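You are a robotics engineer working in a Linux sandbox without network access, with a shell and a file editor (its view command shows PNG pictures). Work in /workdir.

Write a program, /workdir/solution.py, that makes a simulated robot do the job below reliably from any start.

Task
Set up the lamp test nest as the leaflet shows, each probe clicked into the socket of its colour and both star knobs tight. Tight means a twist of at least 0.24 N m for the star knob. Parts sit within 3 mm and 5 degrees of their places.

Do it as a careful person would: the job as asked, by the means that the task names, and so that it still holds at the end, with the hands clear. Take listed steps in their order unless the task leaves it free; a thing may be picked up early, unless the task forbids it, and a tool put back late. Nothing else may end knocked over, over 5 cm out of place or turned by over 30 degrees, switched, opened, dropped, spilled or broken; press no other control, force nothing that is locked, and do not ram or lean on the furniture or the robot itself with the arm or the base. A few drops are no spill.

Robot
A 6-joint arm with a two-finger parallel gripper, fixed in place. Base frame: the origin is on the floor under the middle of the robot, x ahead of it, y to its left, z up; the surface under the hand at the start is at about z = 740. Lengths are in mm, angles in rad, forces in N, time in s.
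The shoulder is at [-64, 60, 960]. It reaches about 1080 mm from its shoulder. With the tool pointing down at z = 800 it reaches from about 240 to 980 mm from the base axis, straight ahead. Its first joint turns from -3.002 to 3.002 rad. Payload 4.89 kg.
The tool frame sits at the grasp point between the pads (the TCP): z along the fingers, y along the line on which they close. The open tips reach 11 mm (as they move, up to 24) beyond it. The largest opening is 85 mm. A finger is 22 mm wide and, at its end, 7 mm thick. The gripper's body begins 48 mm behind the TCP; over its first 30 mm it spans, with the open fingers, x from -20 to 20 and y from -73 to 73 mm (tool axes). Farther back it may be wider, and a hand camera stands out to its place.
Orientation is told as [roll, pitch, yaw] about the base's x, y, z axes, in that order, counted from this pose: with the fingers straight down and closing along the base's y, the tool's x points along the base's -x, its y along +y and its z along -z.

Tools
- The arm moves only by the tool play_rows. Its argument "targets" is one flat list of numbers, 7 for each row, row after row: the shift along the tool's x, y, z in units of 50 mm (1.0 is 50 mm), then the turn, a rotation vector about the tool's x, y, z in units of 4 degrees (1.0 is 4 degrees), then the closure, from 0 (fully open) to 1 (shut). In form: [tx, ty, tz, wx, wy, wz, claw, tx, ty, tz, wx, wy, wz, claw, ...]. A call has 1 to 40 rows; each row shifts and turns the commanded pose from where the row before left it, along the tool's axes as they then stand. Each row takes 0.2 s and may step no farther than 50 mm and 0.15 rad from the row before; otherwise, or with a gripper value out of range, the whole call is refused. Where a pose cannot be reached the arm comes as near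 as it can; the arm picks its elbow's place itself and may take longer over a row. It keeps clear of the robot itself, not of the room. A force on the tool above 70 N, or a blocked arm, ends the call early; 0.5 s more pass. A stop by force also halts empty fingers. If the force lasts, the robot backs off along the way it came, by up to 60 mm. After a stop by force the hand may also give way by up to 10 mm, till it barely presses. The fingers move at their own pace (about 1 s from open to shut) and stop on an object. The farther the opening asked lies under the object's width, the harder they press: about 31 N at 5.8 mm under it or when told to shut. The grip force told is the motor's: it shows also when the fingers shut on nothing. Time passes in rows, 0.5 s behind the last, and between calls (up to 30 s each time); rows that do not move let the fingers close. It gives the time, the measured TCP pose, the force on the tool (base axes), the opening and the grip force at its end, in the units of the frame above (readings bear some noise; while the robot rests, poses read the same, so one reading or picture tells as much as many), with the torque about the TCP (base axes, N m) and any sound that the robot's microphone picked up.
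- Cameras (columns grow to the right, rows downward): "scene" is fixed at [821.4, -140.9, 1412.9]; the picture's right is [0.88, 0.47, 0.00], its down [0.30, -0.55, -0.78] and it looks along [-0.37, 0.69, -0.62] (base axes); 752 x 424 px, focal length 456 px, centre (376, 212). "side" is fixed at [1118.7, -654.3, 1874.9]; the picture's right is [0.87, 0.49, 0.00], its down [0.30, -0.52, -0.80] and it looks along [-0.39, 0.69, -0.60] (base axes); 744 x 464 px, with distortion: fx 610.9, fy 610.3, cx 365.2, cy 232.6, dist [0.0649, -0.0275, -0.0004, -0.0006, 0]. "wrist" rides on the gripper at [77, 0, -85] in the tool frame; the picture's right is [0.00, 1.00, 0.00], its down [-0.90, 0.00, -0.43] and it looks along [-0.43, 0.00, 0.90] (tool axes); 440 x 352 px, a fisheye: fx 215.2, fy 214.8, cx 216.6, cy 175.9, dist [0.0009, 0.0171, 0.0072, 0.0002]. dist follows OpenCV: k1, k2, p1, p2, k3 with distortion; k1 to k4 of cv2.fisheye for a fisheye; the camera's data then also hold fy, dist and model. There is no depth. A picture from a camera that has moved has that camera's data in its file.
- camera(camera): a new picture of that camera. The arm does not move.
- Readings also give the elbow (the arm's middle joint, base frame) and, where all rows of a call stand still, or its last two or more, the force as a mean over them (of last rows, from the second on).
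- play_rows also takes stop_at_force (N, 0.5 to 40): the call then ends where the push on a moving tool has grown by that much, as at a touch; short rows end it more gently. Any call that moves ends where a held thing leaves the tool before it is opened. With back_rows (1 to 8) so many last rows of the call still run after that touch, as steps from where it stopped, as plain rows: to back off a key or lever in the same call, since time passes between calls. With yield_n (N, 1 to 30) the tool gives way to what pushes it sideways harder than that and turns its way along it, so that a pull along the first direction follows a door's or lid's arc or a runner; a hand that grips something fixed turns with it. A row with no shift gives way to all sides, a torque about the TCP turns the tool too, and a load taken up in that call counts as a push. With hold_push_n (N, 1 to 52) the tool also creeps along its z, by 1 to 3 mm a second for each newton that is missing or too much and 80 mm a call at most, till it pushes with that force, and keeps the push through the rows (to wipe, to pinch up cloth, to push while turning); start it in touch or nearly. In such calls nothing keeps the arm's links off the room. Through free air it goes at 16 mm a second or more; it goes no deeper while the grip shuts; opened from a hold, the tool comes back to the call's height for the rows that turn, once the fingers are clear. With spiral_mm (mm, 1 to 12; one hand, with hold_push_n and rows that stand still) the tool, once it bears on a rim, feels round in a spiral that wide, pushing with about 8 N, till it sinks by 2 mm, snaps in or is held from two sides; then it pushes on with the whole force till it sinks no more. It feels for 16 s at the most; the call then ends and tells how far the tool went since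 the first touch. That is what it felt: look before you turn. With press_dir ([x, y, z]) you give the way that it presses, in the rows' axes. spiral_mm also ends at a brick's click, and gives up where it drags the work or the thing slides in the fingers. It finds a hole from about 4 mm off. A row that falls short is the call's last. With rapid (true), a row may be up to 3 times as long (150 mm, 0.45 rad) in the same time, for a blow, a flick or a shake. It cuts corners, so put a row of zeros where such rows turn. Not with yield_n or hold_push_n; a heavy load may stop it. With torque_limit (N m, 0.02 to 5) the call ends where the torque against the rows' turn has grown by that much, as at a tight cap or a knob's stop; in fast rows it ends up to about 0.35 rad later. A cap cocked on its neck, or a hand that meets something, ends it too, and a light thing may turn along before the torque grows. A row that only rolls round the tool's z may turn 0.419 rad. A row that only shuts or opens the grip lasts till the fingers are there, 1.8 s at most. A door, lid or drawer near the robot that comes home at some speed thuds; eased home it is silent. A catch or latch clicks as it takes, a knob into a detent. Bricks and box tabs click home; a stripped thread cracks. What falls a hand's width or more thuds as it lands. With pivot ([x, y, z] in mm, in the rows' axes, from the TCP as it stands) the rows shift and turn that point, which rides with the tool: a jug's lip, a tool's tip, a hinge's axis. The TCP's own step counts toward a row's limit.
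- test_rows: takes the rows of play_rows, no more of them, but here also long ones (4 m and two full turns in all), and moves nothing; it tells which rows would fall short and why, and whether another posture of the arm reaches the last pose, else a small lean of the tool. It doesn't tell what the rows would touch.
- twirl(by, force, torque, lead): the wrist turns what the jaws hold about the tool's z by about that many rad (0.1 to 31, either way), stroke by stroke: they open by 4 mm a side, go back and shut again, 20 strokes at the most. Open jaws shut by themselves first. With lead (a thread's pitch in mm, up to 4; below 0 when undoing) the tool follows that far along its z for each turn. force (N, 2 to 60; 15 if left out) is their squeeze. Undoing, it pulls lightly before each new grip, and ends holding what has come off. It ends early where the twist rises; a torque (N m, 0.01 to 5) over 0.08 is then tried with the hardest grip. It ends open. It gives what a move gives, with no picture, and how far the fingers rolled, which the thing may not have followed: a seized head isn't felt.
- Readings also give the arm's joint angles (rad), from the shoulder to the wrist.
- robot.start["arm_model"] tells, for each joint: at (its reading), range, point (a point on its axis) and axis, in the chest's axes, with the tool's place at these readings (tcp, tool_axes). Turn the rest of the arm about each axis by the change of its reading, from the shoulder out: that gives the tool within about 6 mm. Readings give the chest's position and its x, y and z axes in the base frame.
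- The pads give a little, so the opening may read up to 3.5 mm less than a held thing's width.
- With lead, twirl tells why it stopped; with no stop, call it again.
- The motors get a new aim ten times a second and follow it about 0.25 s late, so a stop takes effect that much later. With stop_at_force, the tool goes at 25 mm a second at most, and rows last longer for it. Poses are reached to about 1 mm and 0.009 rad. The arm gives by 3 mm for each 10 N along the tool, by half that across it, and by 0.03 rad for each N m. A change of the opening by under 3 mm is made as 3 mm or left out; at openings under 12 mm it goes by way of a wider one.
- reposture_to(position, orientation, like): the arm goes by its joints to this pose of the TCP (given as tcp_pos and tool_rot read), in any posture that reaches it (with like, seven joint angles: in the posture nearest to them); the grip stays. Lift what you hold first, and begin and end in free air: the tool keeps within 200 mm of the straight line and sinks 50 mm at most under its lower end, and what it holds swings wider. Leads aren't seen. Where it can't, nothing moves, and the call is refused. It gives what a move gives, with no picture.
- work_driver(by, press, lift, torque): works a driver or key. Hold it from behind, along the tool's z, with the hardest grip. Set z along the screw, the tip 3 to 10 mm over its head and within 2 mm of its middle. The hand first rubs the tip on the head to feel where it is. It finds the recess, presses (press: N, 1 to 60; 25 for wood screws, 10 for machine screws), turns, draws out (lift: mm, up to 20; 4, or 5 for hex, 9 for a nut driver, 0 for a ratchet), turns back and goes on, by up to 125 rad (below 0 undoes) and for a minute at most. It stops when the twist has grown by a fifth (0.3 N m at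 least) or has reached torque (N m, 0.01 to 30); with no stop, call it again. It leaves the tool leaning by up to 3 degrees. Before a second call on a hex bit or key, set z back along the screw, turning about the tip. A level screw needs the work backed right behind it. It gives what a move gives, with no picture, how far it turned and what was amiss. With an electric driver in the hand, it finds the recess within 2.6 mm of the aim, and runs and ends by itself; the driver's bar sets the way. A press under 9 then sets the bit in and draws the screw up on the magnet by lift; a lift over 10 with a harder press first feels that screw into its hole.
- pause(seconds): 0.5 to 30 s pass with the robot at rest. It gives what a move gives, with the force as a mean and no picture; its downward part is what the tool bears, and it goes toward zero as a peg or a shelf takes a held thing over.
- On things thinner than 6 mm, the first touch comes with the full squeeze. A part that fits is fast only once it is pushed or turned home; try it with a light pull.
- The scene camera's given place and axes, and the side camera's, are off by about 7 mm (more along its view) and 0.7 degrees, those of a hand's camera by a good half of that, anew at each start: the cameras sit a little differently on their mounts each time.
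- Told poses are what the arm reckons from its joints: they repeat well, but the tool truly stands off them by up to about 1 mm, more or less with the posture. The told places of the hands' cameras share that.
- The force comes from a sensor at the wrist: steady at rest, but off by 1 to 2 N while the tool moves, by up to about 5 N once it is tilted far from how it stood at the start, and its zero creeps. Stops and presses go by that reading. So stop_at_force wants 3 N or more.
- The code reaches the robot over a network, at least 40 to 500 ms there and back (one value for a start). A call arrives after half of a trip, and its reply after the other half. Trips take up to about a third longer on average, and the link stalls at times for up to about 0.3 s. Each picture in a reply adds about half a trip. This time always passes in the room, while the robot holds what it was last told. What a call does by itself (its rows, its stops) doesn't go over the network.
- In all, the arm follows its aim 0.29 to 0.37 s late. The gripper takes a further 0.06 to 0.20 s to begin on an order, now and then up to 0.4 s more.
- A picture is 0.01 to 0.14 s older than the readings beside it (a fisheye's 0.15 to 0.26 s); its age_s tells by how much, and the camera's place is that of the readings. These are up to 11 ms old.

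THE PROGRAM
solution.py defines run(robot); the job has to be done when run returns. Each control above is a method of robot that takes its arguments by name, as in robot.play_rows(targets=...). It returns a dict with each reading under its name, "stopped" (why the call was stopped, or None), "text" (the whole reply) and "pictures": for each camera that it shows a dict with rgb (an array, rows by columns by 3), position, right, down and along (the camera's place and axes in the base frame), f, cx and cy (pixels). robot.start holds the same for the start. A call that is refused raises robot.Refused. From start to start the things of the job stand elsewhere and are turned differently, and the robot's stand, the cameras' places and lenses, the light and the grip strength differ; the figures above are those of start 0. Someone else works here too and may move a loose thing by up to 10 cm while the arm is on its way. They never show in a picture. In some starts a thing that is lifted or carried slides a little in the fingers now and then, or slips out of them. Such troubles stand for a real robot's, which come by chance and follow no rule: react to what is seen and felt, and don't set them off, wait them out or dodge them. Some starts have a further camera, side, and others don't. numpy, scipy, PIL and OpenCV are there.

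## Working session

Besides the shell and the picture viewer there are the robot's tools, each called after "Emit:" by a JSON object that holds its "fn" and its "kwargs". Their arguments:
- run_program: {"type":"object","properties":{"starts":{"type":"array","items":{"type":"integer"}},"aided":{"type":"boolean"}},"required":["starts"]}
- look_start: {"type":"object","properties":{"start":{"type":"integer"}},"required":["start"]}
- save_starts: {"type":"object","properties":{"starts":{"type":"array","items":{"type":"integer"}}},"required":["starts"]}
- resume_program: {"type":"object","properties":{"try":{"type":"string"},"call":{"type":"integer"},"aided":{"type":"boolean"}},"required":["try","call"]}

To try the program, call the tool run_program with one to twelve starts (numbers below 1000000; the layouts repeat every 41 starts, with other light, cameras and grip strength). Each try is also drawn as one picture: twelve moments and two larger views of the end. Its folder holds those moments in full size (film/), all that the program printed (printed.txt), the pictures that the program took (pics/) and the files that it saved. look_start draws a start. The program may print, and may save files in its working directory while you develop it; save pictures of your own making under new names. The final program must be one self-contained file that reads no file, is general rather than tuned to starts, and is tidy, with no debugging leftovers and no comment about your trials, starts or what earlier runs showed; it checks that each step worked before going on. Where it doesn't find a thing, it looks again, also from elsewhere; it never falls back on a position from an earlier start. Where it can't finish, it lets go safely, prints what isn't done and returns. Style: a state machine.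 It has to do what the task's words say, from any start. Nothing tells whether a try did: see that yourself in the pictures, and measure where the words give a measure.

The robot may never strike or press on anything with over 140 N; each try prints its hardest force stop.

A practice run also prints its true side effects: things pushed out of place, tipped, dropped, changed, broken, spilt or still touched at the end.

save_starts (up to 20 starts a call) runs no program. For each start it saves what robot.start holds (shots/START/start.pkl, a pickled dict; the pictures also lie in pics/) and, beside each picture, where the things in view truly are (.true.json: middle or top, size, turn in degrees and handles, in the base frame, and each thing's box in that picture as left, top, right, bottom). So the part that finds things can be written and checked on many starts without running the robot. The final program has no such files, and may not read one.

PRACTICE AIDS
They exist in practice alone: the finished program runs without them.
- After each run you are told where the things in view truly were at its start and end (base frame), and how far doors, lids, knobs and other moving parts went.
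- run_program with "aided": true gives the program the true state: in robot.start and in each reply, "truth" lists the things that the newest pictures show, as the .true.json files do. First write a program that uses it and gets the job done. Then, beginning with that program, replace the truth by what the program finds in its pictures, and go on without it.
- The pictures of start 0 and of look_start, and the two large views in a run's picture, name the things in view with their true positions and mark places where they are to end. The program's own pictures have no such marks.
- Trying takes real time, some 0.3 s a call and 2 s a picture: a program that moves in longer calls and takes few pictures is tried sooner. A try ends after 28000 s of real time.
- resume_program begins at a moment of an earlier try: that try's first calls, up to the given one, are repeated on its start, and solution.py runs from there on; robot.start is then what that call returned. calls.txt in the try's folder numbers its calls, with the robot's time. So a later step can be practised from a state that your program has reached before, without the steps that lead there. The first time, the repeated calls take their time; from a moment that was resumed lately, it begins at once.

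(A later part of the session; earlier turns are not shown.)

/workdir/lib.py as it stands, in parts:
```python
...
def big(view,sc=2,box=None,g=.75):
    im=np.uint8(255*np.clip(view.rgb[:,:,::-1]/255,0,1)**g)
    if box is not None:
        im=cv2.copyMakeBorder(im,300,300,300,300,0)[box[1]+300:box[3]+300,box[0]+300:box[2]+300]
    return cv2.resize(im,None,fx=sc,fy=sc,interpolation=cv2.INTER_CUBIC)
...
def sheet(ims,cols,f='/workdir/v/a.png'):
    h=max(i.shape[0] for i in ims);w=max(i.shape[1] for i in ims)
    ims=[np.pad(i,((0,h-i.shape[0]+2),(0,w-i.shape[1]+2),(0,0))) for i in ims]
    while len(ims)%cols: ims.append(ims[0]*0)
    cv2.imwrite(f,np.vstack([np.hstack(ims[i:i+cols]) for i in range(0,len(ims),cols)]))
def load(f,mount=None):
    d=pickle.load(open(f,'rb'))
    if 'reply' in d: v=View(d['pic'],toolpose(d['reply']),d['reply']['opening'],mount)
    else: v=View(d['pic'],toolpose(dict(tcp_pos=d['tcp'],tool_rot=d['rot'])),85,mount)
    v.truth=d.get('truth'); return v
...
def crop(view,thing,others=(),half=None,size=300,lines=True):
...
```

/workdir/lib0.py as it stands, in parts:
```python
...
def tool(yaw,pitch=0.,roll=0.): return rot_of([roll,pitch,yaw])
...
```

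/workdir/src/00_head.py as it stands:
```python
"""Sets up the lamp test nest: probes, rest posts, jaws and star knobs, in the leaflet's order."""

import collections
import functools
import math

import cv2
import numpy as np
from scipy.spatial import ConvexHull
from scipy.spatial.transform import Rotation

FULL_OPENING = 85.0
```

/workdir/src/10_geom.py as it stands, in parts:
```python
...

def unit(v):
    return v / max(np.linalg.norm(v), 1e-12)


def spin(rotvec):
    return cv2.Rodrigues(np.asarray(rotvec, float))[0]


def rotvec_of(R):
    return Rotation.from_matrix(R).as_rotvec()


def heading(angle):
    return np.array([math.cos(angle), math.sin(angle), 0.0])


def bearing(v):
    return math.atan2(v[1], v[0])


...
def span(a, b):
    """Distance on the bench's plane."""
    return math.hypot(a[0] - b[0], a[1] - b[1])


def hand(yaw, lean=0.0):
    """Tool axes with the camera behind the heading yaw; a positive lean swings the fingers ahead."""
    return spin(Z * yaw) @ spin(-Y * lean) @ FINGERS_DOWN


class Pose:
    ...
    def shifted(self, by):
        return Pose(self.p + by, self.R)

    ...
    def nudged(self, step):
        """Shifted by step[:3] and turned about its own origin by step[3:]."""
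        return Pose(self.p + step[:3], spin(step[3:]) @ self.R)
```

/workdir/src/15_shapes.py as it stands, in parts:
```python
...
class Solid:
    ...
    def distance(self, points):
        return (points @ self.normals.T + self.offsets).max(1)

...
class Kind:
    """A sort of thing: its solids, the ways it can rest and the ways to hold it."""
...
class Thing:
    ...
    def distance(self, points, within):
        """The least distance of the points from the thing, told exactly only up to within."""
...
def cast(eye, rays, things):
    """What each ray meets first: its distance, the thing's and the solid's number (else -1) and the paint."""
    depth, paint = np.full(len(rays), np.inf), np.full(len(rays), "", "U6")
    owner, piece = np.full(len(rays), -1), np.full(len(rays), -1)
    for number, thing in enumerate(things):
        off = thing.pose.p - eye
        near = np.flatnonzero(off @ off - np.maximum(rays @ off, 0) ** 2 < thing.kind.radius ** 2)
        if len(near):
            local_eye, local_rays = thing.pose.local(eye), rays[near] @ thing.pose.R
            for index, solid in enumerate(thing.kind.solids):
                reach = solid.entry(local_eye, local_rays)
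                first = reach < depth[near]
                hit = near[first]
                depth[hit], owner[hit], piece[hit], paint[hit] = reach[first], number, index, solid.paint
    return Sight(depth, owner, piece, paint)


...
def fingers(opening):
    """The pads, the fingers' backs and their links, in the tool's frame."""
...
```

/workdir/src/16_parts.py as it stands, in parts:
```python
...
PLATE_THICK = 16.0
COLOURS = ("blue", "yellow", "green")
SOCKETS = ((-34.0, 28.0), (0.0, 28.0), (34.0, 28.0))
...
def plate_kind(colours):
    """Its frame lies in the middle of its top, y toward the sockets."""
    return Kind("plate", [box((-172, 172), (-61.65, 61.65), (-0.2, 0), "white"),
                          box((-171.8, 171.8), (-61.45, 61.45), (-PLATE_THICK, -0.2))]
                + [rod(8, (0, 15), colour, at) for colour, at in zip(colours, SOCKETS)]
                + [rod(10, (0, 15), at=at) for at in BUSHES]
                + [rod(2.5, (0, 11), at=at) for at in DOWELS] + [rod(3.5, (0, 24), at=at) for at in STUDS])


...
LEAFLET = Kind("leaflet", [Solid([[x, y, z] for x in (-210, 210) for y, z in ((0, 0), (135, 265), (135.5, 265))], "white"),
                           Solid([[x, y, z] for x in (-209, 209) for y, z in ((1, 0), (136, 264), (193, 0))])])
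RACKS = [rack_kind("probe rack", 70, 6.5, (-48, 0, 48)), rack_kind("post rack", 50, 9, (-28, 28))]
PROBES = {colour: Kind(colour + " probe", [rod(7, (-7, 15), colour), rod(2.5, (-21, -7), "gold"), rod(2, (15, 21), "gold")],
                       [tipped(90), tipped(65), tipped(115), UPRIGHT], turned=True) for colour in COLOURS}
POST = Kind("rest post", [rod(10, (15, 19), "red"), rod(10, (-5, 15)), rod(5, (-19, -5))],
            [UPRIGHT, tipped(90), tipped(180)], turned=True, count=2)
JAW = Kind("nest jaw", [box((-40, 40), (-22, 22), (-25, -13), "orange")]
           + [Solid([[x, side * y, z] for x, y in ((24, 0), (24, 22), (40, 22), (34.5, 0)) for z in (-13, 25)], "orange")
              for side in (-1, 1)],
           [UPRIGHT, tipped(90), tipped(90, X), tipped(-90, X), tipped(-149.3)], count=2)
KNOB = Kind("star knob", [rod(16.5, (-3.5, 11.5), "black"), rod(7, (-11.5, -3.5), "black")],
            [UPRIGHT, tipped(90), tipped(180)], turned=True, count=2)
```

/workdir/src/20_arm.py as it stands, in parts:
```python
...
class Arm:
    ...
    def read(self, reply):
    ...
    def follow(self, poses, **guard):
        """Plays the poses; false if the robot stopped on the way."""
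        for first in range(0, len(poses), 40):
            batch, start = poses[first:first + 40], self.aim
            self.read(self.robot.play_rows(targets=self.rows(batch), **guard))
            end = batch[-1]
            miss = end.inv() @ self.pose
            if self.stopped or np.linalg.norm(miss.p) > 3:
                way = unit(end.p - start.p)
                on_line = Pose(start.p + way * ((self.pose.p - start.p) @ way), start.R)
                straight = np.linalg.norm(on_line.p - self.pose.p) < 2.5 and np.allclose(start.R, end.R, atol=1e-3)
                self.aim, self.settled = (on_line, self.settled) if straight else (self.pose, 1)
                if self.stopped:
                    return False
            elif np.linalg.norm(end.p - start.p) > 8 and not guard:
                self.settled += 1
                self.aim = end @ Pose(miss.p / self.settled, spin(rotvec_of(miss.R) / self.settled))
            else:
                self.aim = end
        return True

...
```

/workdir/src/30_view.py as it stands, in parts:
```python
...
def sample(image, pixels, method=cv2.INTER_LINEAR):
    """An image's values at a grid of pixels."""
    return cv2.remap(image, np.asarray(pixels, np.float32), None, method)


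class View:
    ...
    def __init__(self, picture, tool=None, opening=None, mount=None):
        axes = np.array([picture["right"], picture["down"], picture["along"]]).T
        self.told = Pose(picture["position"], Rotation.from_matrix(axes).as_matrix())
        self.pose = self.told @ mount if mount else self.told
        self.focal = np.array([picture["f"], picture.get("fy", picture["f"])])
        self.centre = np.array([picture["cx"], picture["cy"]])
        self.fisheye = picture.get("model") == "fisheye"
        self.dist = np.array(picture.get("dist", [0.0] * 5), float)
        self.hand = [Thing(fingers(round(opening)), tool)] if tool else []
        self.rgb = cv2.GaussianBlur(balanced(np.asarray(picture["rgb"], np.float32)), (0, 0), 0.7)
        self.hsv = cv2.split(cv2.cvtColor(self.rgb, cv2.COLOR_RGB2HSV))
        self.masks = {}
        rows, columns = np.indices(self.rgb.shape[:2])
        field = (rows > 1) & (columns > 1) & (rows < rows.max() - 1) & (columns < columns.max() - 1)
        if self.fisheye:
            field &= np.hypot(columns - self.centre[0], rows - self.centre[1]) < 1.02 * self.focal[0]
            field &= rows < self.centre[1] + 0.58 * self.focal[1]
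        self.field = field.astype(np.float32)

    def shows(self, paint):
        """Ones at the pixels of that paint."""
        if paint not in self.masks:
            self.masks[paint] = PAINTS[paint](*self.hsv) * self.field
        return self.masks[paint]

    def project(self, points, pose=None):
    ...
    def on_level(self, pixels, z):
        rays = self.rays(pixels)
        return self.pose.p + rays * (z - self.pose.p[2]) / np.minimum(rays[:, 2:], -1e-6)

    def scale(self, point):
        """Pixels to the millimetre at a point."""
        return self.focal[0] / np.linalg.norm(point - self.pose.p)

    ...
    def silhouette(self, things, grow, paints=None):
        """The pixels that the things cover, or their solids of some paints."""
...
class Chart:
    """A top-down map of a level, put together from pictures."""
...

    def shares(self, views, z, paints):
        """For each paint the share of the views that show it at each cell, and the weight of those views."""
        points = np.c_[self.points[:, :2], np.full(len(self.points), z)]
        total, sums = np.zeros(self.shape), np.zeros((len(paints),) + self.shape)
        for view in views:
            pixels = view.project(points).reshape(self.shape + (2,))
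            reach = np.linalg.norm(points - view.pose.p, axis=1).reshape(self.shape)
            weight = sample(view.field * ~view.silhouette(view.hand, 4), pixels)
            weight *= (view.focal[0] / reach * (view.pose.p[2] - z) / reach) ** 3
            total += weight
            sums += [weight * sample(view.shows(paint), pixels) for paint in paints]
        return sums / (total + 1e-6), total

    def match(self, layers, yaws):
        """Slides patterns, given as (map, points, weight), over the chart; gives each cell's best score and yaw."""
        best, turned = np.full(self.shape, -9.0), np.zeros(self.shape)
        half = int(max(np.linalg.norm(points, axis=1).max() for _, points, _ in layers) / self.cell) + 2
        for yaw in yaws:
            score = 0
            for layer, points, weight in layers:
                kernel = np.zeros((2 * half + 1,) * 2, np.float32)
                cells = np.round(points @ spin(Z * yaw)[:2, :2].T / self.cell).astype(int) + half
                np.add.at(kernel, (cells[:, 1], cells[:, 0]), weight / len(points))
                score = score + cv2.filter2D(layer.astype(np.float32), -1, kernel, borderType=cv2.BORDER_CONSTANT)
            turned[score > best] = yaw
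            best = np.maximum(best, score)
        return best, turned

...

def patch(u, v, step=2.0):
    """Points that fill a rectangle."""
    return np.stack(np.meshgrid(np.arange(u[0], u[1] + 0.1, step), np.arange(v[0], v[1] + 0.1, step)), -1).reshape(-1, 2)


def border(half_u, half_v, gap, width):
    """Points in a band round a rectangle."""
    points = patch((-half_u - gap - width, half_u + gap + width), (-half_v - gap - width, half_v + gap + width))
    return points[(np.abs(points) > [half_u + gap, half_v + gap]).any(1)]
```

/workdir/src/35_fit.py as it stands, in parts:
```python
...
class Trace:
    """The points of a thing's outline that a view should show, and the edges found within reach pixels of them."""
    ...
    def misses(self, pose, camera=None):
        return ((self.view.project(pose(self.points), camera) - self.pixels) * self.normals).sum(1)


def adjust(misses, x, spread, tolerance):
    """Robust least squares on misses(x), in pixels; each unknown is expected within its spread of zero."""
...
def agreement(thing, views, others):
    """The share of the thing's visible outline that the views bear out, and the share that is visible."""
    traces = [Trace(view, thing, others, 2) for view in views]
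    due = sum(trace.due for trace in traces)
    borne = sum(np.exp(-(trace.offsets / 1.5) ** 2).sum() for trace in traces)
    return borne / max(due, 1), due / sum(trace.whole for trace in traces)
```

View /workdir/v/a.png

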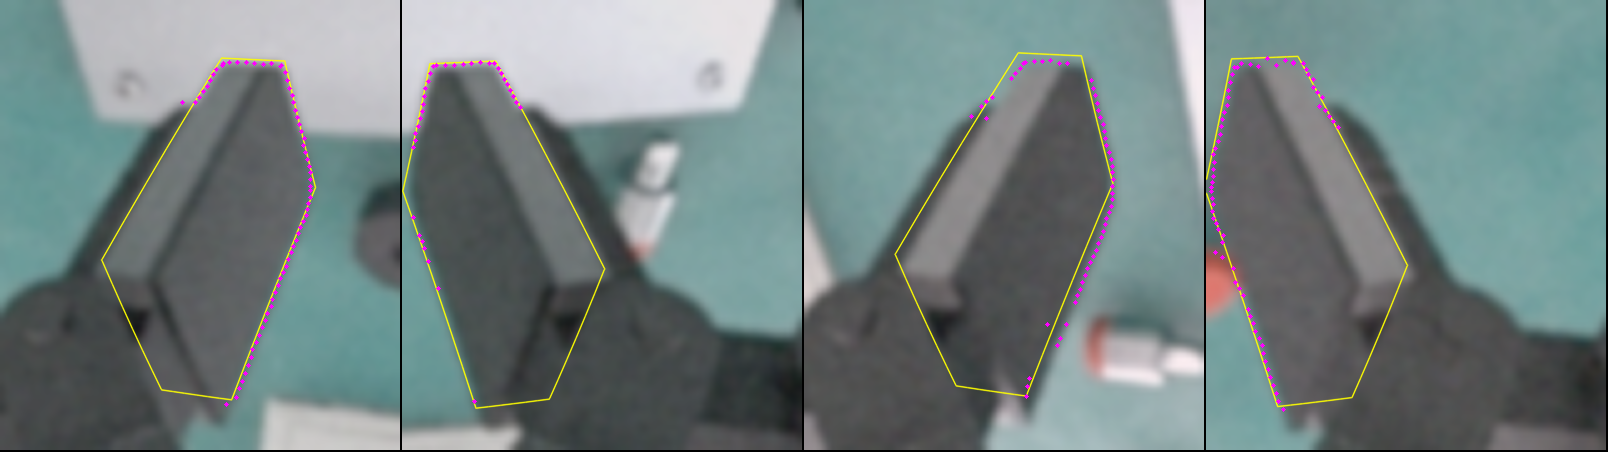

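```bash
cd /workdir; cat > t5.py <<'E'
from lib import *
np.set_printoptions(suppress=True,precision=3,linewidth=150)
for s in (27,5):
  for n in ('c0','c1','c2','c3','c4','c5','s0','s1','s5'):
    d=pickle.load(open(f'runs/012_start{s}/{n}.pkl','rb')); v=load(f'runs/012_start{s}/{n}.pkl'); m=v.hand[0].pose.inv()@v.told
    print(n,m.p,np.degrees(rotvec_of(m.R)),d['pic']['right'],d['pic'].get('age_s'),d['reply']['tool_rot'])
print({k:v for k,v in d['pic'].items() if k!='rgb'})
E
python3 t5.py
```

```text
c0 [ 77.77    0.21  -85.189] [-20.101 -20.045  88.281] [-0.708  0.706  0.002] 0.213 [0.002, 0.004, 0.785]
c1 [ 77.523   0.355 -85.143] [-20.015 -19.878  88.378] [-0.707  0.707 -0.001] 0.188 [-0.002, -0.349, 0.785]
c2 [ 76.719   1.086 -84.804] [-19.976 -20.112  88.329] [-0.706 -0.709 -0.005] 0.199 [-0.003, 0.0, 2.358]
c3 [ 76.674   0.741 -85.083] [-20.059 -20.013  88.337] [-0.706 -0.708 -0.001] 0.188 [-0.002, 0.352, 2.356]
c4 [ 77.319  -0.818 -85.049] [-19.967 -20.029  88.407] [0.706 0.708 0.004] 0.208 [0.004, 0.002, -0.783]
c5 [ 77.893   0.032 -84.889] [-19.979 -19.977  88.412] [-0.573  0.818 -0.056] 0.185 [-0.059, 0.332, 0.592]
s0 [ 77.722   0.005 -84.68 ] [-20.073 -19.907  88.339] [-0.712  0.703 -0.005] 0.188 [-0.007, 0.311, 0.789]
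s1 [ 77.608  -0.202 -84.469] [-20.001 -19.94   88.339] [-0.706  0.708 -0.002] 0.191 [-0.003, 0.318, 0.782]
s5 [ 77.546   0.549 -84.473] [-19.968 -20.     88.288] [-0.706  0.708  0.002] 0.21 [0.002, 0.312, 0.783]
c0 [ 77.385   1.065 -85.031] [-19.983 -20.05   88.441] [-0.707  0.708  0.002] 0.232 [0.002, -0.003, 0.786]
c1 [ 76.679   0.778 -84.829] [-19.961 -20.006  88.344] [-0.708  0.707  0.004] 0.226 [0.005, -0.346, 0.784]
c2 [ 75.915   0.212 -84.754] [-19.98  -19.951  88.342] [-0.707 -0.708 -0.004] 0.242 [-0.004, -0.002, 2.356]
c3 [ 76.326   0.161 -85.468] [-20.022 -19.952  88.365] [-0.708 -0.706 -0.001] 0.225 [-0.002, 0.351, 2.354]
c4 [ 77.924  -0.427 -85.092] [-19.993 -20.003  88.351] [0.706 0.708 0.002] 0.241 [0.002, -0.005, -0.784]
c5 [ 77.291   0.516 -84.631] [-20.034 -19.973  88.366] [-0.706  0.708 -0.003] 0.224 [-0.004, 0.386, 0.782]
s0 [ 77.404   0.59  -84.749] [-20.06  -20.013  88.365] [-0.705  0.709 -0.001] 0.22 [-0.002, 0.318, 0.782]
s1 [ 77.306   0.83  -84.674] [-19.993 -20.05   88.332] [-0.705  0.709 -0.001] 0.227 [0.0, 0.318, 0.782]
s5 [ 77.039   0.844 -84.372] [-19.995 -19.969  88.366] [-0.706  0.709 -0.004] 0.239 [-0.004, 0.309, 0.782]
{'position': array([ 725.1,  100.6, 1084.9]), 'right': array([-0.706,  0.709, -0.004]), 'down': array([0.702, 0.7  , 0.135]), 'along': array([ 0.098,  0.093, -0.991]), 'f': 215.2, 'cx': 216.6, 'cy': 175.9, 'fy': 214.8, 'dist': array([0.001, 0.017, 0.007, 0.   ]), 'model': 'fisheye', 'age_s': 0.239}
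```

```bash
cd /workdir; python3 - <<'E'
s=open('src/30_view.py').read()
s=s.replace('''        self.told = Pose(picture["position"], Rotation.from_matrix(axes).as_matrix())
        self.pose = self.told @ mount if mount else self.told
''','''        self.pose = tool @ mount if mount else Pose(picture["position"], Rotation.from_matrix(axes).as_matrix())
''').replace("        self.hand = [Thing(","        self.tool, self.hand = tool, [Thing(")
open('src/30_view.py','w').write(s)
E
cat > t3.py <<'E'
from lib import *
import time
np.set_printoptions(suppress=True,precision=2,linewidth=170)
PL=plate_kind(COLOURS)
M0=Pose([77,0,-85],np.array([[0,1,0],[-.9,0,-.43],[-.43,0,.9]]).T); M0.R=Rotation.from_matrix(M0.R).as_matrix()
def pads(g):
    gap,tip,hx,th,x0=g
    return Kind('pads',[box((x0-hx,x0+hx),(s*gap,s*(gap+th)),(tip-34,tip),'black') for s in (-1,1)])
def calibrate(views,plate,g=None):
    n=len(views)
    x=np.zeros(12+6*n); spread=np.r_[30,30,5,.002,.002,.1, 3,3,3,.01,.01,.01, np.tile([.4,.4,.4,.0015,.0015,.0015],n)]
    def cams(x): 
        m=M0.nudged(x[6:12]); return [(v.tool@m).nudged(e) for v,e in zip(views,x[12:].reshape(-1,6))]
    for reach in (25,14,8,4,2,2):
        for v,c in zip(views,cams(x)): v.pose=c
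        tr=[Trace(v,Thing(PL,plate.nudged(x[:6])),[],reach) for v in views]; tp=[]
        if g is not None and reach<10:
            for v in views:
                h=v.hand; v.hand=[]; T=v.pose@M0.nudged(x[6:12]).inv()
                tp.append(Trace(v,Thing(pads(g),T),[Thing(Kind('b',fingers(85).solids[2:]),T)],reach)); v.hand=h
        f=lambda x: np.concatenate([t.misses(plate.nudged(x[:6]),c) for t,c in zip(tr,cams(x))]+[t.misses(Pose([0,0,0]),M0.nudged(x[6:12])) for t in tp])
        x=adjust(f,x,spread,.3*reach)
    return x,tr,tp,plate.nudged(x[:6]),M0.nudged(x[6:12])
if __name__=='__main__':
  import sys
  g=eval(sys.argv[1]); out={}
  for s in (1,3,5,7,8,10,19,27):
    D=f'runs/012_start{s}/'; P=Pose(*pickle.load(open(D+'start.pkl','rb'))['plate'])
    views=[load(D+f'c{i}.pkl',M0) for i in eval(sys.argv[2])]
    t=time.time();x,tr,tp,pl,m=calibrate(views,P,g); out[s]=(pl.p,pl.R,m.p,m.R)
    r=np.concatenate([t_.offsets for t_ in tr]); P_=np.vstack([t_.points for t_ in tr]); top=abs(P_[:,2])<.3
    print(s,pl.p.round(1),np.degrees(rotvec_of(pl.R)),x[6:9].round(1),np.degrees(x[9:12]),'res',np.median(abs(r)).round(2),'pads',tp and np.median(abs(np.concatenate([t_.offsets for t_ in tp]))).round(2),'err',x[12:].reshape(-1,6)[:,:3].std().round(2))
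  pickle.dump(out,open('cal.pkl','wb'))
E
python3 t3.py None 'range(6)'; python3 t4.py
```

```text
1 [495.1 494.4 755. ] [ -0.05   0.04 -45.09] [-0.9  0.8  1.8] [-0.05 -0.09 -0.17] res 0.1 pads [] err 0.13
3 [601.3 460.1 754.9] [  0.08   0.04 -45.18] [ 4.7  0.1 -2.6] [ 0.14 -0.2   0.06] res 0.1 pads [] err 0.18
5 [601.8 459.3 756.6] [  0.08  -0.01 -45.01] [-7.3 -1.3 10.2] [-0.3   0.03 -0.02] res 0.11 pads [] err 0.2
7 [636.1 496.2 756.5] [  0.05   0.02 -45.03] [1.  0.1 3.7] [ 0.37 -0.22  0.04] res 0.1 pads [] err 0.16
8 [565.6 354.3 755.3] [  0.02   0.07 -44.94] [ 0.8 -1.6 -2.6] [ 0.12 -0.04 -0.15] res 0.11 pads [] err 0.13
10 [602.2 529.2 755.1] [ -0.02   0.03 -45.15] [ 2.1  1.4 -1.5] [ 0.29 -0.36 -0.18] res 0.11 pads [] err 0.17
19 [530.1 459.7 755.3] [ -0.01   0.07 -45.11] [-0.7  3.8 -1.4] [-0.05  0.33 -0.04] res 0.12 pads [] err 0.15
27 [636.  566.7 754.8] [  0.06   0.06 -44.89] [ 0.3  4.1 -1. ] [0.02 0.3  0.09] res 0.1 pads [] err 0.2
1 [41.96  9.06  9.53  8.22  0.  ] 0.55 0.12 927 755.0
3 [42.    9.17  9.55  8.01  0.  ] 0.47 0.12 812 754.9
5 [41.93  8.87  9.51  8.26  0.  ] 0.34 0.19 895 756.6
7 [42.04  8.44  9.58  8.17  0.  ] 0.38 0.12 877 756.5
8 [42.07  9.28  9.65  8.12  0.  ] 0.37 0.13 862 755.3
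10 [42.15  8.87  9.67  8.11  0.  ] 0.25 0.13 822 755.1
19 [42.01  8.63  9.57  8.19  0.  ] 0.5 0.12 878 755.3
27 [41.96  9.39  9.56  8.12  0.  ] 0.52 0.16 800 754.8
[4.20153491e+01 8.96321822e+00 9.57868980e+00 8.14862819e+00
 9.43325243e-06] [6.71993563e-02 3.03581212e-01 5.26499498e-02 7.24255408e-02
 3.93123006e-06]
```

```bash
cd /workdir; sed -i 's/box((-172, 172), (-61.65, 61.65)/box((-171.7, 171.7), (-61.45, 61.45)/; s/box((-171.8, 171.8), (-61.45, 61.45)/box((-171.5, 171.5), (-61.25, 61.25)/; s/rod(8, (0, 15), colour, at)/rod(7.8, (0, 15), colour, at)/' src/16_parts.py
cat >> src/16_parts.py <<'E'
LOOSE_KINDS = [*RACKS, JAW, KNOB, POST, *PROBES.values()]
E
cat > src/40_plate.py <<'E'
# ---------------------------------------------------------------- finding the plate and the leaflet

ALL_ROUND = np.radians(np.arange(0, 360, 5))


def spot_plate(views, level):
    """The plate's rough pose: a white oblong on the mat with a row of coloured sockets."""
    chart = Chart(Pose(np.zeros(3)), (-500, 1200), (-1100, 1200), 5.0)
    for view in views:
        (white, mat), _ = chart.shares([view], level + PLATE_THICK, ["white", "mat"])
        colours, _ = chart.shares([view], level + PLATE_THICK + 10, COLOURS)
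        layers = [(white, patch((-165, 165), (-55, 55), 5), 0.4), (mat, border(172, 62, 8, 16), 0.4),
                  (cv2.dilate(colours.max(0), np.ones((3, 3))), np.array(SOCKETS), 0.2)]
        score, pose = chart.match(layers, level + PLATE_THICK)
        if score > 0.78:
            return pose
    return None


def spot_leaflet(views, plate, level):
    """The leaflet, by the long white foot of its face."""
    chart = Chart(plate.pose, (-750, 750), (-550, 550), 5.0)
    (white, mat), _ = chart.shares(views, level, ["white", "mat"], [plate])
    ends = np.vstack([patch((-245, -220), (-10, 15), 5), patch((220, 245), (-10, 15), 5)])
    score, pose = chart.match([(white, patch((-200, 200), (6, 21), 5), 0.45), (mat, patch((-205, 205), (-21, -6), 5), 0.35),
                               (mat, ends, 0.2)], level)
    return fit(Thing(LEAFLET, pose), views, [plate], (20, 20, 1, 0.003, 0.003, 0.1), 25) if score > 0.7 else None


def socket_colours(views, plate):
    """Which colour each socket has."""
    tops = plate([[u + du, v + dv, 15] for u, v in SOCKETS for du, dv in ((5, 0), (-5, 0), (0, 5), (0, -5))])
    votes = [sum(sample(view.shows(colour), view.project(tops).reshape(3, 4, 2)).sum(1) for view in views) for colour in COLOURS]
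    return [COLOURS[i] for i in linear_sum_assignment(np.transpose(votes), maximize=True)[1]]


def calibrate(views, plate, mount):
    """Finds the plate and the wrist camera's mount together; the arm may stand a little off in each view."""
    spread = np.r_[30, 30, 5, 0.002, 0.002, 0.1, 3, 3, 3, 0.01, 0.01, 0.01, np.tile(ARM_ERROR, len(views))]

    def cameras(x):
        return [(view.tool @ mount.nudged(x[6:12])).nudged(error) for view, error in zip(views, x[12:].reshape(-1, 6))]

    def misses(x):
        return np.concatenate([trace.misses(plate.pose.nudged(x[:6]), camera) for trace, camera in zip(traces, cameras(x))])

    x = np.zeros(len(spread))
    for reach in (25, 14, 8, 4, 2, 2):
        for view, camera in zip(views, cameras(x)):
            view.pose = camera
        traces = [Trace(view, Thing(plate.kind, plate.pose.nudged(x[:6])), [], reach) for view in views]
        x = adjust(misses, x, spread, 0.3 * reach)
    return Thing(plate.kind, plate.pose.nudged(x[:6])), mount.nudged(x[6:12])
E
sed -i 's/^from scipy.spatial import ConvexHull/from scipy.optimize import linear_sum_assignment\n&/' src/00_head.py
cat >> src/00_head.py <<'E'
BENCH_HEIGHT = 740.0
ARM_ERROR = (0.4, 0.4, 0.4, 0.0015, 0.0015, 0.0015)
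E
python3 - <<'E'
s=open('src/30_view.py').read()
s=s.replace("def shares(self, views, z, paints):","def shares(self, views, z, paints, hidden=()):").replace("view.silhouette(view.hand, 4)","view.silhouette([*view.hand, *hidden], 4)")
a=s.index("    def match(self"); b=s.index("def patch(")
s=s[:a]+'''    def match(self, layers, z):
        """Slides and turns a pattern, given as layers of (map, points, weight); gives the best score and its pose."""
        half, found = int(max(np.linalg.norm(points, axis=1).max() for _, points, _ in layers) / self.cell) + 2, []
        for yaw in np.radians(np.arange(0, 360, 5)):
            score = 0
            for layer, points, weight in layers:
                kernel = np.zeros((2 * half + 1,) * 2, np.float32)
                cells = np.round(points @ spin(Z * yaw)[:2, :2].T / self.cell).astype(int) + half
                np.add.at(kernel, (cells[:, 1], cells[:, 0]), weight / len(points))
                score = score + cv2.filter2D(layer.astype(np.float32), -1, kernel, borderType=cv2.BORDER_CONSTANT)
            found.append((score.max(), Pose([*self.points[score.argmax(), :2], z], self.frame.R @ spin(Z * yaw))))
        return max(found, key=first)


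'''+s[b:]
open('src/30_view.py','w').write(s)
s=open('src/40_plate.py').read().replace("ALL_ROUND = np.radians(np.arange(0, 360, 5))\n\n\n","")
open('src/40_plate.py','w').write(s)
s=open('src/10_geom.py').read().replace("def unit(v):",'''def first(items):
    return items[0]


def unit(v):''')
open('src/10_geom.py','w').write(s)
s=open('src/15_shapes.py').read().replace("first = reach <","nearer = reach <").replace("near[first]","near[nearer]").replace("reach[first]","reach[nearer]")
open('src/15_shapes.py','w').write(s)
s=open('src/20_arm.py').read().replace("for first in range(0, len(poses), 40):","for begin in range(0, len(poses), 40):").replace("poses[first:first + 40]","poses[begin:begin + 40]")
open('src/20_arm.py','w').write(s)
E
cat > src/45_bench.py <<'E'
# ---------------------------------------------------------------- finding the loose things

RESTING = (8, 8, 0.4, 0.008, 0.008, 0.4)
LEANING = (8, 8, 6, 0.35, 0.35, 0.4)
SURE = 0.62


class Window:
    """A coarse grid of rays round a place in a view, and what it shows that other things don't account for."""

    def __init__(self, view, place, radius, cells, kind, others):
        self.view, self.kind = view, kind
        self.centre, self.step = view.project(place)[0], radius * view.scale(place) / cells
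        steps = np.arange(-cells, cells + 1) * self.step
        pixels = np.stack(np.meshgrid(steps, steps), -1) + self.centre
        self.rays = view.rays(pixels.clip(0, view.field.shape[::-1])).reshape(len(steps), len(steps), 3)
        self.sight = cast(view.pose.p, self.rays.reshape(-1, 3), [*view.hand, *others])
        blocked = (self.sight.depth < np.linalg.norm(place - view.pose.p) - kind.radius).reshape(len(steps), -1)
        self.open = sample(view.field, pixels) * ~blocked
        self.evidence = {paint: (2 * sample(view.shows(paint), pixels) - 1) * self.open
                         * (self.sight.paint != paint).reshape(blocked.shape) for paint in kind.paints}

    def drawn(self, pose, margin=0):
        """The paints that the thing would show at a pose."""
        rays = self.rays[margin:len(self.rays) - margin, margin:len(self.rays) - margin]
        return cast(self.view.pose.p, rays.reshape(-1, 3), [Thing(self.kind, pose)]).paint.reshape(rays.shape[:2])

    def support(self, pose):
        """How much of the thing's paint is seen at a pose, less how much is missing, in square millimetres."""
        paints = self.drawn(pose)
        area = (self.step / self.view.scale(pose.p)) ** 2
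        return area * sum(evidence[paints == paint].sum() for paint, evidence in self.evidence.items())

    def slide(self, pose, margin):
        """The best level shift of a pose that begins in the window's middle, as (score, pose)."""
        paints, score = self.drawn(pose, margin), 0
        for paint, evidence in self.evidence.items():
            inside = (paints == paint).astype(np.float32)
            ring = cv2.dilate(inside, np.ones((3, 3))) - inside
            score = score + cv2.matchTemplate(evidence, inside, cv2.TM_CCORR) \
                - cv2.matchTemplate(evidence.clip(0), ring, cv2.TM_CCORR)
        shift = np.array(np.unravel_index(score.argmax(), score.shape))[::-1] - margin
        return score.max(), Pose(self.view.on_level(self.centre + shift * self.step, pose.p[2])[0], pose.R)


class Bench:
    """What is known of the things on the bench."""

    def __init__(self):
        self.level = BENCH_HEIGHT
        self.plate = self.leaflet = None
        self.loose, self.seated, self.clutter = [], [], []

    def things(self, *but):
        return [thing for thing in [self.plate, self.leaflet, *self.loose, *self.seated] if thing and thing not in but]

    def borne(self, thing, others):
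        """Whether the thing could rest where it is: on the bench or on something else, and inside nothing."""
        skin = thing.pose(thing.kind.skin)
        gap = min([skin[:, 2].min() - self.level] + [other.distance(skin, 5) for other in others])
        return -3.5 < gap < 3

    def best_views(self, views, place, others):
        """The views that show a place best, the best first."""
        def merit(view):
            ring = place + np.array([heading(a) for a in range(6)]) * 10
            pixels = view.project(ring)
            shown = sample(view.field, pixels[None])[0] > 0.9
            if shown.any():
                depth = cast(view.pose.p, view.rays(pixels[shown]), [*view.hand, *others]).depth
                shown[shown] = depth > np.linalg.norm(place - view.pose.p) - 25
            return shown.mean() ** 2 * view.scale(place) * -unit(place - view.pose.p)[2]

        ranked = sorted(((merit(view), view) for view in views), key=first, reverse=True)
        return [view for worth, view in ranked[:4] if worth > max(0.1, 0.3 * ranked[0][0])]

    def guesses(self, kind, place, views, others):
        """Likely poses of a thing near a place, the likeliest first."""
        wide = Window(views[0], place, 2 * kind.radius, 28, kind, others)
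        slid = []
        for rest in kind.rests:
            middle = views[0].on_level(wide.centre, self.level + rest.p[2])[0]
            yaws = [0] if kind.turned and abs(rest.R[2, 2]) > 0.99 else np.radians(np.arange(0, 360, 15))
            tried = [wide.slide(Pose(middle, spin(Z * yaw) @ rest.R), 12) for yaw in yaws]
            slid += [tried[i] for i in range(len(tried)) if tried[i][0] >= max(tried[i - 1][0], tried[(i + 1) % len(tried)][0])]
        slid = sorted(slid, key=first, reverse=True)[:6]
        windows = [Window(view, slid[0][1].p, 1.7 * kind.radius, 22, kind, others) for view in views]
        rated = []
        for _, pose in slid:
            toward = views[0].pose.p - pose.p
            lifted = [Thing(kind, pose.shifted(toward / toward[2] * lift)) for lift in (0, 10, PLATE_THICK, 28)]
            lifted = lifted[:1] + [thing for thing in lifted[1:] if self.borne(thing, others)]
            rated.append(max(((sum(window.support(thing.pose) for window in windows), thing) for thing in lifted), key=first))
        best = max(rated, key=first)[0]
        return [thing for score, thing in sorted(rated, key=first, reverse=True)[:3] if score > 0.6 * best > 0], windows

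    def recognise(self, kind, place, views, others, known=None):
        """The best account of a thing near a place, as (agreement, thing), or None if no view shows the place."""
        views = self.best_views(views, place, others)
        if not views:
            return None
        guesses, windows = self.guesses(kind, place, views, others)
        fits = [(0.0, fit(guess, views, others, RESTING, 5)) for guess in guesses + ([known] if known else [])]
        if kind not in RACKS and len(views) > 1:
            leaning = [fit(guess, views, others, LEANING, 6) for guess in guesses[:2]]
            fits += [(0.06, thing) for thing in leaning]
        support = [sum(window.support(thing.pose) for window in windows) for _, thing in fits]
        rated = []
        for (handicap, thing), area in zip(fits, support):
            share, visible = agreement(thing, views, others)
            handicap += 0.5 * (1 - area / max(*support, 1)) + 0.2 * (not self.borne(thing, others))
            rated.append((share * min(1.0, visible / 0.2) - handicap, thing))
        return max(rated, key=first, default=(0.0, None))

    def spots(self, kind, views, centre, radius):
        """Places where a view shows a patch of the kind's paint that no known thing accounts for."""
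        paint, found = kind.paints[0], []
        size = kind.solids[0].corners.ptp(0).max() if hasattr(np.ndarray, "ptp") else np.ptp(kind.solids[0].corners, axis=0).max()
        for view in views:
            known = view.silhouette(self.things(), 2, [paint]) | view.silhouette([*view.hand, self.leaflet], 3)
            mask = (view.shows(paint) * ~known).astype(np.uint8)
            if paint == "black":
                mask = cv2.morphologyEx(mask, cv2.MORPH_OPEN, np.ones((7, 7)))
            _, _, boxes, middles = cv2.connectedComponentsWithStats(mask)
            for (left, top, width, height, area), middle in zip(boxes[1:], middles[1:]):
                if area < 10:
                    continue
                place = view.on_level(middle, self.level + min(size, 30) * 0.6)[0]
                around = view.shows("mat")[max(top - 12, 0):top + height + 12, max(left - 12, 0):left + width + 12]
                on_bench = around.mean() > 0.15 or self.plate.distance(place[None], 20) < 20
                steep = -unit(place - view.pose.p)[2]
                plausible = 0.1 * size ** 2 < area / view.scale(place) ** 2 < 4 * size ** 2 + 12000 * (paint == "black")
                if plausible and on_bench and steep > 0.55 and span(place, centre) < radius:
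                    found.append((view.scale(place) * steep, place))
        places = []
        for _, place in sorted(found, key=first, reverse=True):
            if all(span(place, other) > 0.9 * kind.radius for other in places):
                places.append(place)
        return places

    def update(self, views, centre, radius):
        """Measures anew the loose things within a radius of the centre, forgets those gone and adds those come."""
        for kind in LOOSE_KINDS:
            fresh = []
            for thing in [thing for thing in self.loose if thing.kind is kind and span(thing.pose.p, centre) < radius]:
                result = self.recognise(kind, thing.pose.p, views, self.things(thing), thing)
                if result and result[0] > SURE - 0.15:
                    thing.pose = result[1].pose
                    fresh.append(thing)
                elif result:
                    self.loose.remove(thing)
            while len(fresh) + sum(thing.kind is kind for thing in self.seated) < kind.count:
                results = [self.recognise(kind, place, views, self.things()) for place in self.spots(kind, views, centre, radius)]
                share, thing = max(filter(None, results), key=first, default=(0.0, None))
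                if share < SURE:
                    break
                stale = [other for other in self.loose if other.kind is kind and other not in fresh]
                if sum(other.kind is kind for other in self.things()) >= kind.count:
                    self.loose.remove(min(stale, key=lambda other: span(other.pose.p, thing.pose.p)))
                self.loose.append(thing)
                fresh.append(thing)
                DEBUG("found", kind.name, share)
E
sed -i 's/size = kind.solids\[0\].corners.ptp(0).max() if hasattr(np.ndarray, "ptp") else /size = /' src/45_bench.py
cat >> lib.py <<'E'
def DEBUG(*a): pass
np.set_printoptions(suppress=True,precision=2,linewidth=170)
M0=Pose([77,0,-85],Rotation.from_matrix(np.array([[0,1,0],[-.9,0,-.43],[-.43,0,.9]]).T).as_matrix())
TN={'blue probe':'blue test probe','yellow probe':'yellow test probe','green probe':'green test probe'}
def compare(things,truth):
    out=[]
    for t in things:
        c=[x for x in truth if x['name']==TN.get(t.kind.name,t.kind.name)]
        if not c: out.append(t.kind.name+' ?'); continue
        x=min(c,key=lambda x:span(x['centre'],t.pose.p)); p=t.pose.p
        if t.kind in RACKS: p=t.pose([0,0,12.5])
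        if t.kind is LEAFLET: p=t.pose([0,96.5,132.5])
        tilt=math.degrees(math.acos(np.clip(t.pose.R[2,2],-1,1)))
        out.append('%s d=%s tilt %.0f/%d'%(t.kind.name,(p-x['centre']).round(1),tilt,x['tilt'])+(' yaw %.1f'%((math.degrees(bearing(t.pose.R[:,0]))-x['yaw']+180)%360-180) if not t.kind.turned else ''))
    return out
E
cat > t6.py <<'E'
from lib import *
import lib,time,sys
lib.DEBUG=lambda *a: sh.append(round(a[2],2))
ims=[]
for s in map(int,sys.argv[1:]):
    sh=[]
    D=f'runs/012_start{s}/'; P=Pose(*pickle.load(open(D+'start.pkl','rb'))['plate'])
    cv=[load(D+f'c{i}.pkl',M0) for i in range(6)]; t=time.time()
    B=Bench(); B.plate,m=calibrate(cv,Thing(plate_kind(COLOURS),P),M0); B.level=B.plate.pose.p[2]-16
    sv=[load(D+f's{i}.pkl',m) for i in range(6)]
    truth=list({(x['name'],tuple(x['centre'])):x for v in sv for x in v.truth}.values())
    B.leaflet=spot_leaflet(sv,B.plate,B.level); t1=time.time()
    B.update(sv+cv,B.plate.pose.p,750)
    print(s,socket_colours(cv,B.plate.pose),len(B.loose),'%.1f %.1f'%(t1-t,time.time()-t1))
    for l,a in zip(compare([B.leaflet]+B.loose,truth),[0]+sh): print('  ',l,a)
    ims+=[crop(B.best_views(sv+cv,t.pose.p,B.things(t))[0],t,B.things(t),size=140) for t in B.loose]+[np.zeros((140,140,3),np.uint8)]*(11-len(B.loose))
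sheet(ims,11)
E
python3 t6.py 7 19
```

```text
7 ['blue', 'yellow', 'green'] 10 1.8 9.9
   leaflet d=[0.6 2.  1.8] tilt 0/0 yaw -0.2 0
   probe rack d=[-0.9  0.   1.3] tilt 1/0 yaw -0.3 0.83
   post rack d=[-1.1  0.3  1. ] tilt 0/0 yaw -0.7 0.82
   nest jaw d=[0.8 0.8 0.8] tilt 0/0 yaw -0.3 0.92
   nest jaw d=[2.1 0.9 0.6] tilt 0/0 yaw 0.4 0.87
   star knob d=[ 3.9 -0.7  6. ] tilt 90/0 0.7
   star knob d=[ 0.2 -0.9  0.1] tilt 18/0 0.63
   rest post d=[-1.1  1.8  0.6] tilt 90/90 0.92
   rest post d=[-0.8  0.2  0.5] tilt 0/0 0.88
   yellow probe d=[0.4 0.6 0.7] tilt 90/90 0.79
   green probe d=[-0.   2.   0.6] tilt 90/90 0.71
19 ['blue', 'yellow', 'green'] 11 1.8 12.3
   leaflet d=[-0.   2.4 -0.2] tilt 0/0 yaw 0.2 0
   probe rack d=[-0.3  0.4  0.4] tilt 1/0 yaw -0.3 0.82
   post rack d=[-0.7 -0.9  0.4] tilt 0/0 yaw -0.6 0.75
   nest jaw d=[-0.6  0.  -0.5] tilt 0/0 yaw -0.7 0.89
   nest jaw d=[-0.9  0.  -0.3] tilt 1/0 yaw -0.1 0.85
   star knob d=[-1.1 -0.8 -0.3] tilt 0/0 0.81
   star knob d=[-1.1 -0.8 -0.2] tilt 0/0 0.77
   rest post d=[ 0.1  0.1 -0.8] tilt 0/0 0.92
   rest post d=[-0.2 -0.1 -0.7] tilt 0/0 0.86
   blue probe d=[-1.   0.9 -0.3] tilt 90/90 0.71
   yellow probe d=[-0.8  1.1 -0.3] tilt 90/90 0.74
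   green probe d=[-0.2  0.8 -0.2] tilt 90/90 0.74
```

View /workdir/v/a.png

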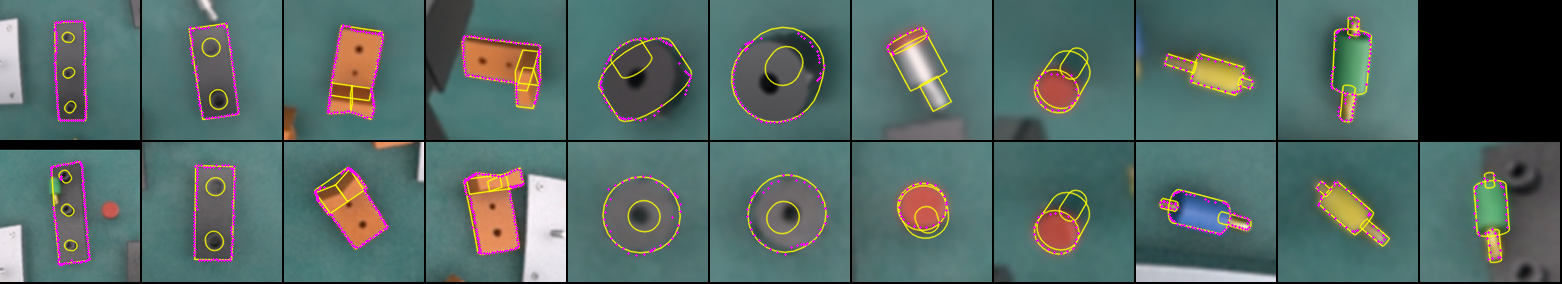

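```bash
cd /workdir; cat > t7.py <<'E'
from lib import *
import glob
fs=sorted(glob.glob('runs/007_start0/c*.pkl'))
cv=[load(f,M0) for f in fs[:17:2]]
pl,m=calibrate(cv,Thing(plate_kind(COLOURS),Pose([495,565,756],spin(-Z*math.pi/4))),M0)
print(pl.pose.p,m.p)
V={os.path.basename(f)[:-4]:load(f,m) for f in glob.glob('runs/007_start0/[kjsgrl]*.pkl')} if (os:=__import__('os')) else 0
B=Bench();B.plate=pl;B.level=pl.pose.p[2]-16
ims=[]
for kind,p,ns in [(KNOB,[397,347,751],['k0','k1']),(JAW,[734,274,765],['j0','j1','j2','j3']),(POST,[526,677,759],['s0']),(PROBES['green'],[582,621,747],['g0']),(PROBES['blue'],[232,847,747],['r0','r1']),(RACKS[1],[270,820,745],['r0'])]:
    vs=[V[n] for n in ns]; r=B.recognise(kind,np.array(p,float),vs,[pl]); print(kind.name,r and (r[0],r[1].pose.p))
    if r: ims+=[crop(v,r[1],[pl],size=400) for v in vs]
sheet(ims,4,'v/b.png')
E
python3 t7.py
```

```text
[495.92 565.28 756.19] [ 79.5    0.42 -84.76]
star knob (np.float64(0.5116216230566377), array([398.6 , 347.09, 751.45]))
nest jaw (np.float64(0.8840341225171267), array([735.2 , 272.65, 765.5 ]))
rest post (np.float64(0.9331200498030234), array([526.07, 676.77, 759.28]))
green probe (np.float64(0.8179400036942286), array([583.15, 621.26, 747.2 ]))
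blue probe (np.float64(0.713457328825549), array([233.66, 847.73, 747.11]))
post rack (np.float64(0.7864510215880504), array([274.13, 816.95, 739.95]))
```

View /workdir/v/b.png

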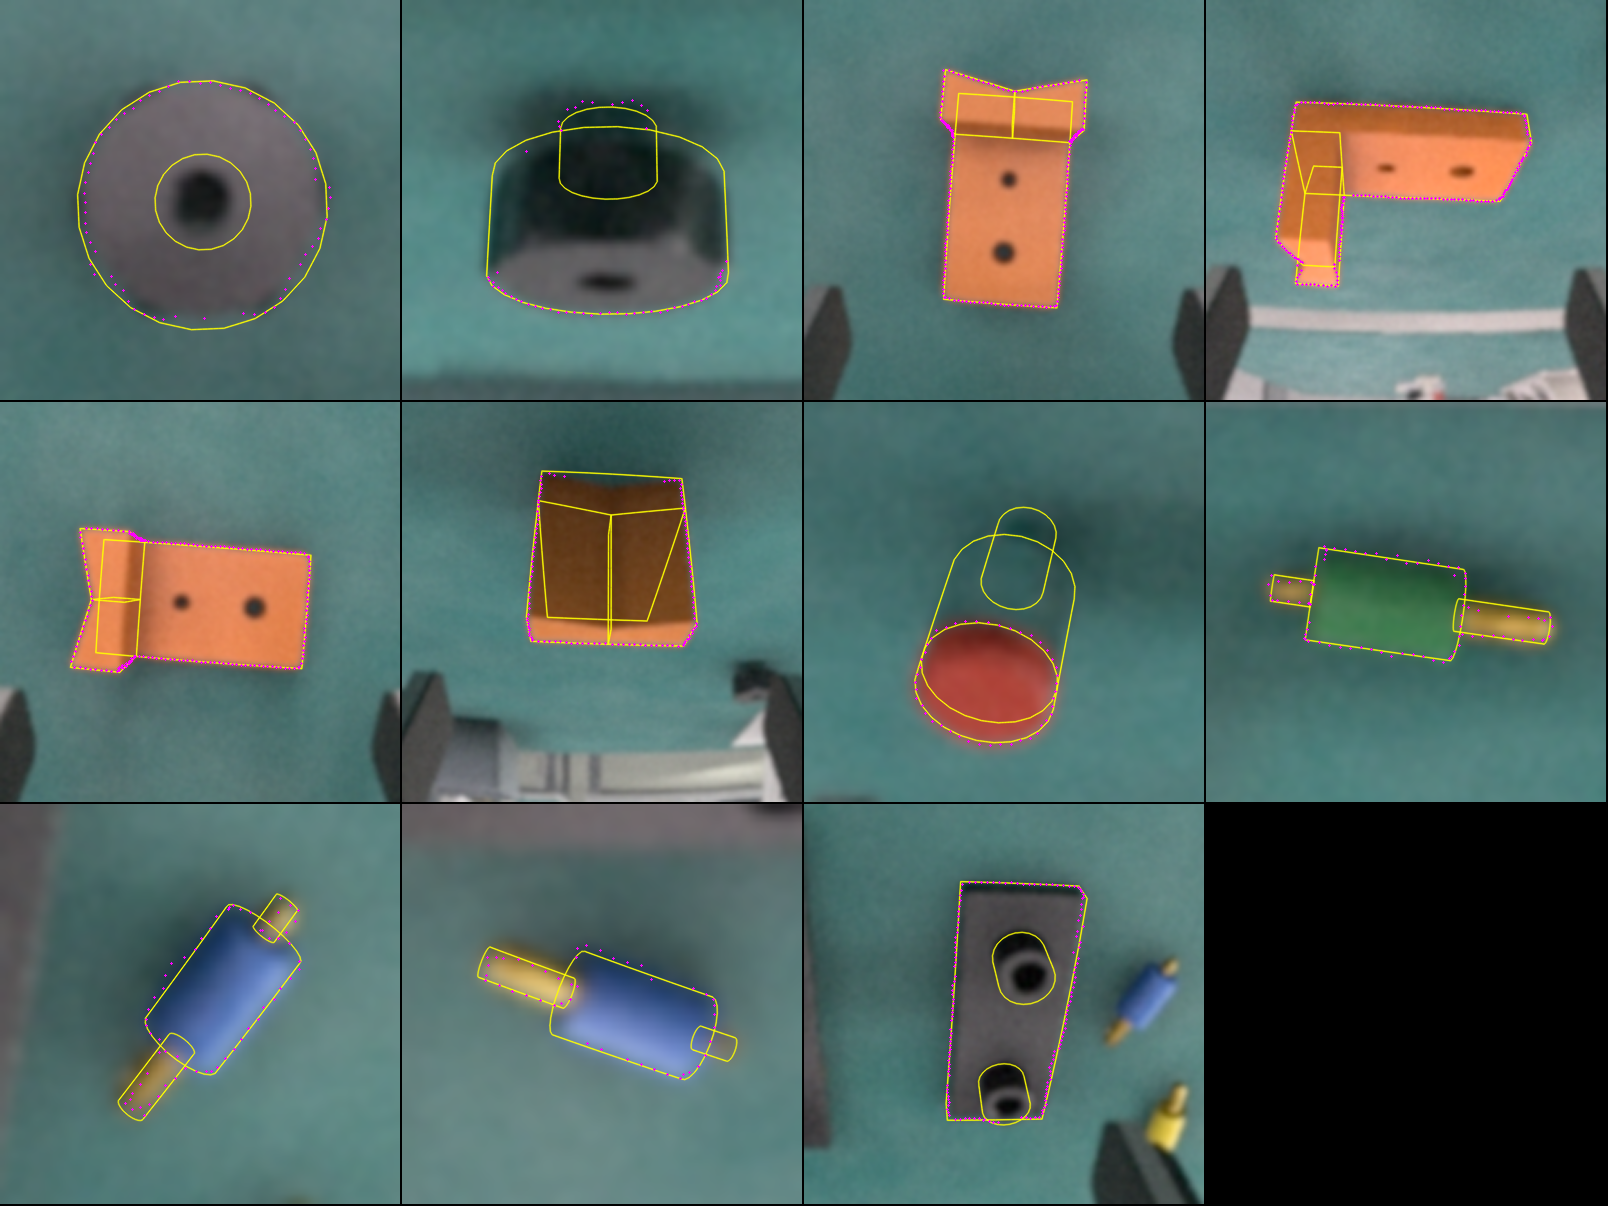

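```bash
cd /workdir; cat > t8.py <<'E'
from lib import *
cal=pickle.load(open('cal.pkl','rb')); ims=[]
for s in cal:
    m=Pose(*cal[s][2:]); vs=[load(f'runs/012_start{s}/{n}{i}.pkl',m) for n in 'cs' for i in range(6)]
    truth=list({(x['name'],tuple(x['centre'])):x for v in vs for x in v.truth if x['name']=='star knob'}.values())
    B=Bench()
    for x in truth:
        t=Thing(KNOB,Pose(x['centre']))
        for v in B.best_views(vs,t.pose.p,[])[:2]:
            im=crop(v,t,size=160,lines=False); c=v.project(t.pose([[9,0,11.5],[-9,0,11.5],[0,9,11.5],[0,-9,11.5]]))
            cv2.putText(im,'%d %.2f'%(sample(v.hsv[2],c[None]).mean(),sample(v.hsv[1],c[None]).mean()),(2,12),0,.45,(255,255,255)); ims.append(im)
for n in ('k_held','k_hover','k_done','j_hover','s_hover','p_hover','p_in','p_done'):
    v=load(f'runs/010_start41/{n}.pkl',M0); ims.append(big(v,160/130,[152,170,282,300]))
sheet(ims,10)
E
python3 t8.py
```

```text
(no output)
```

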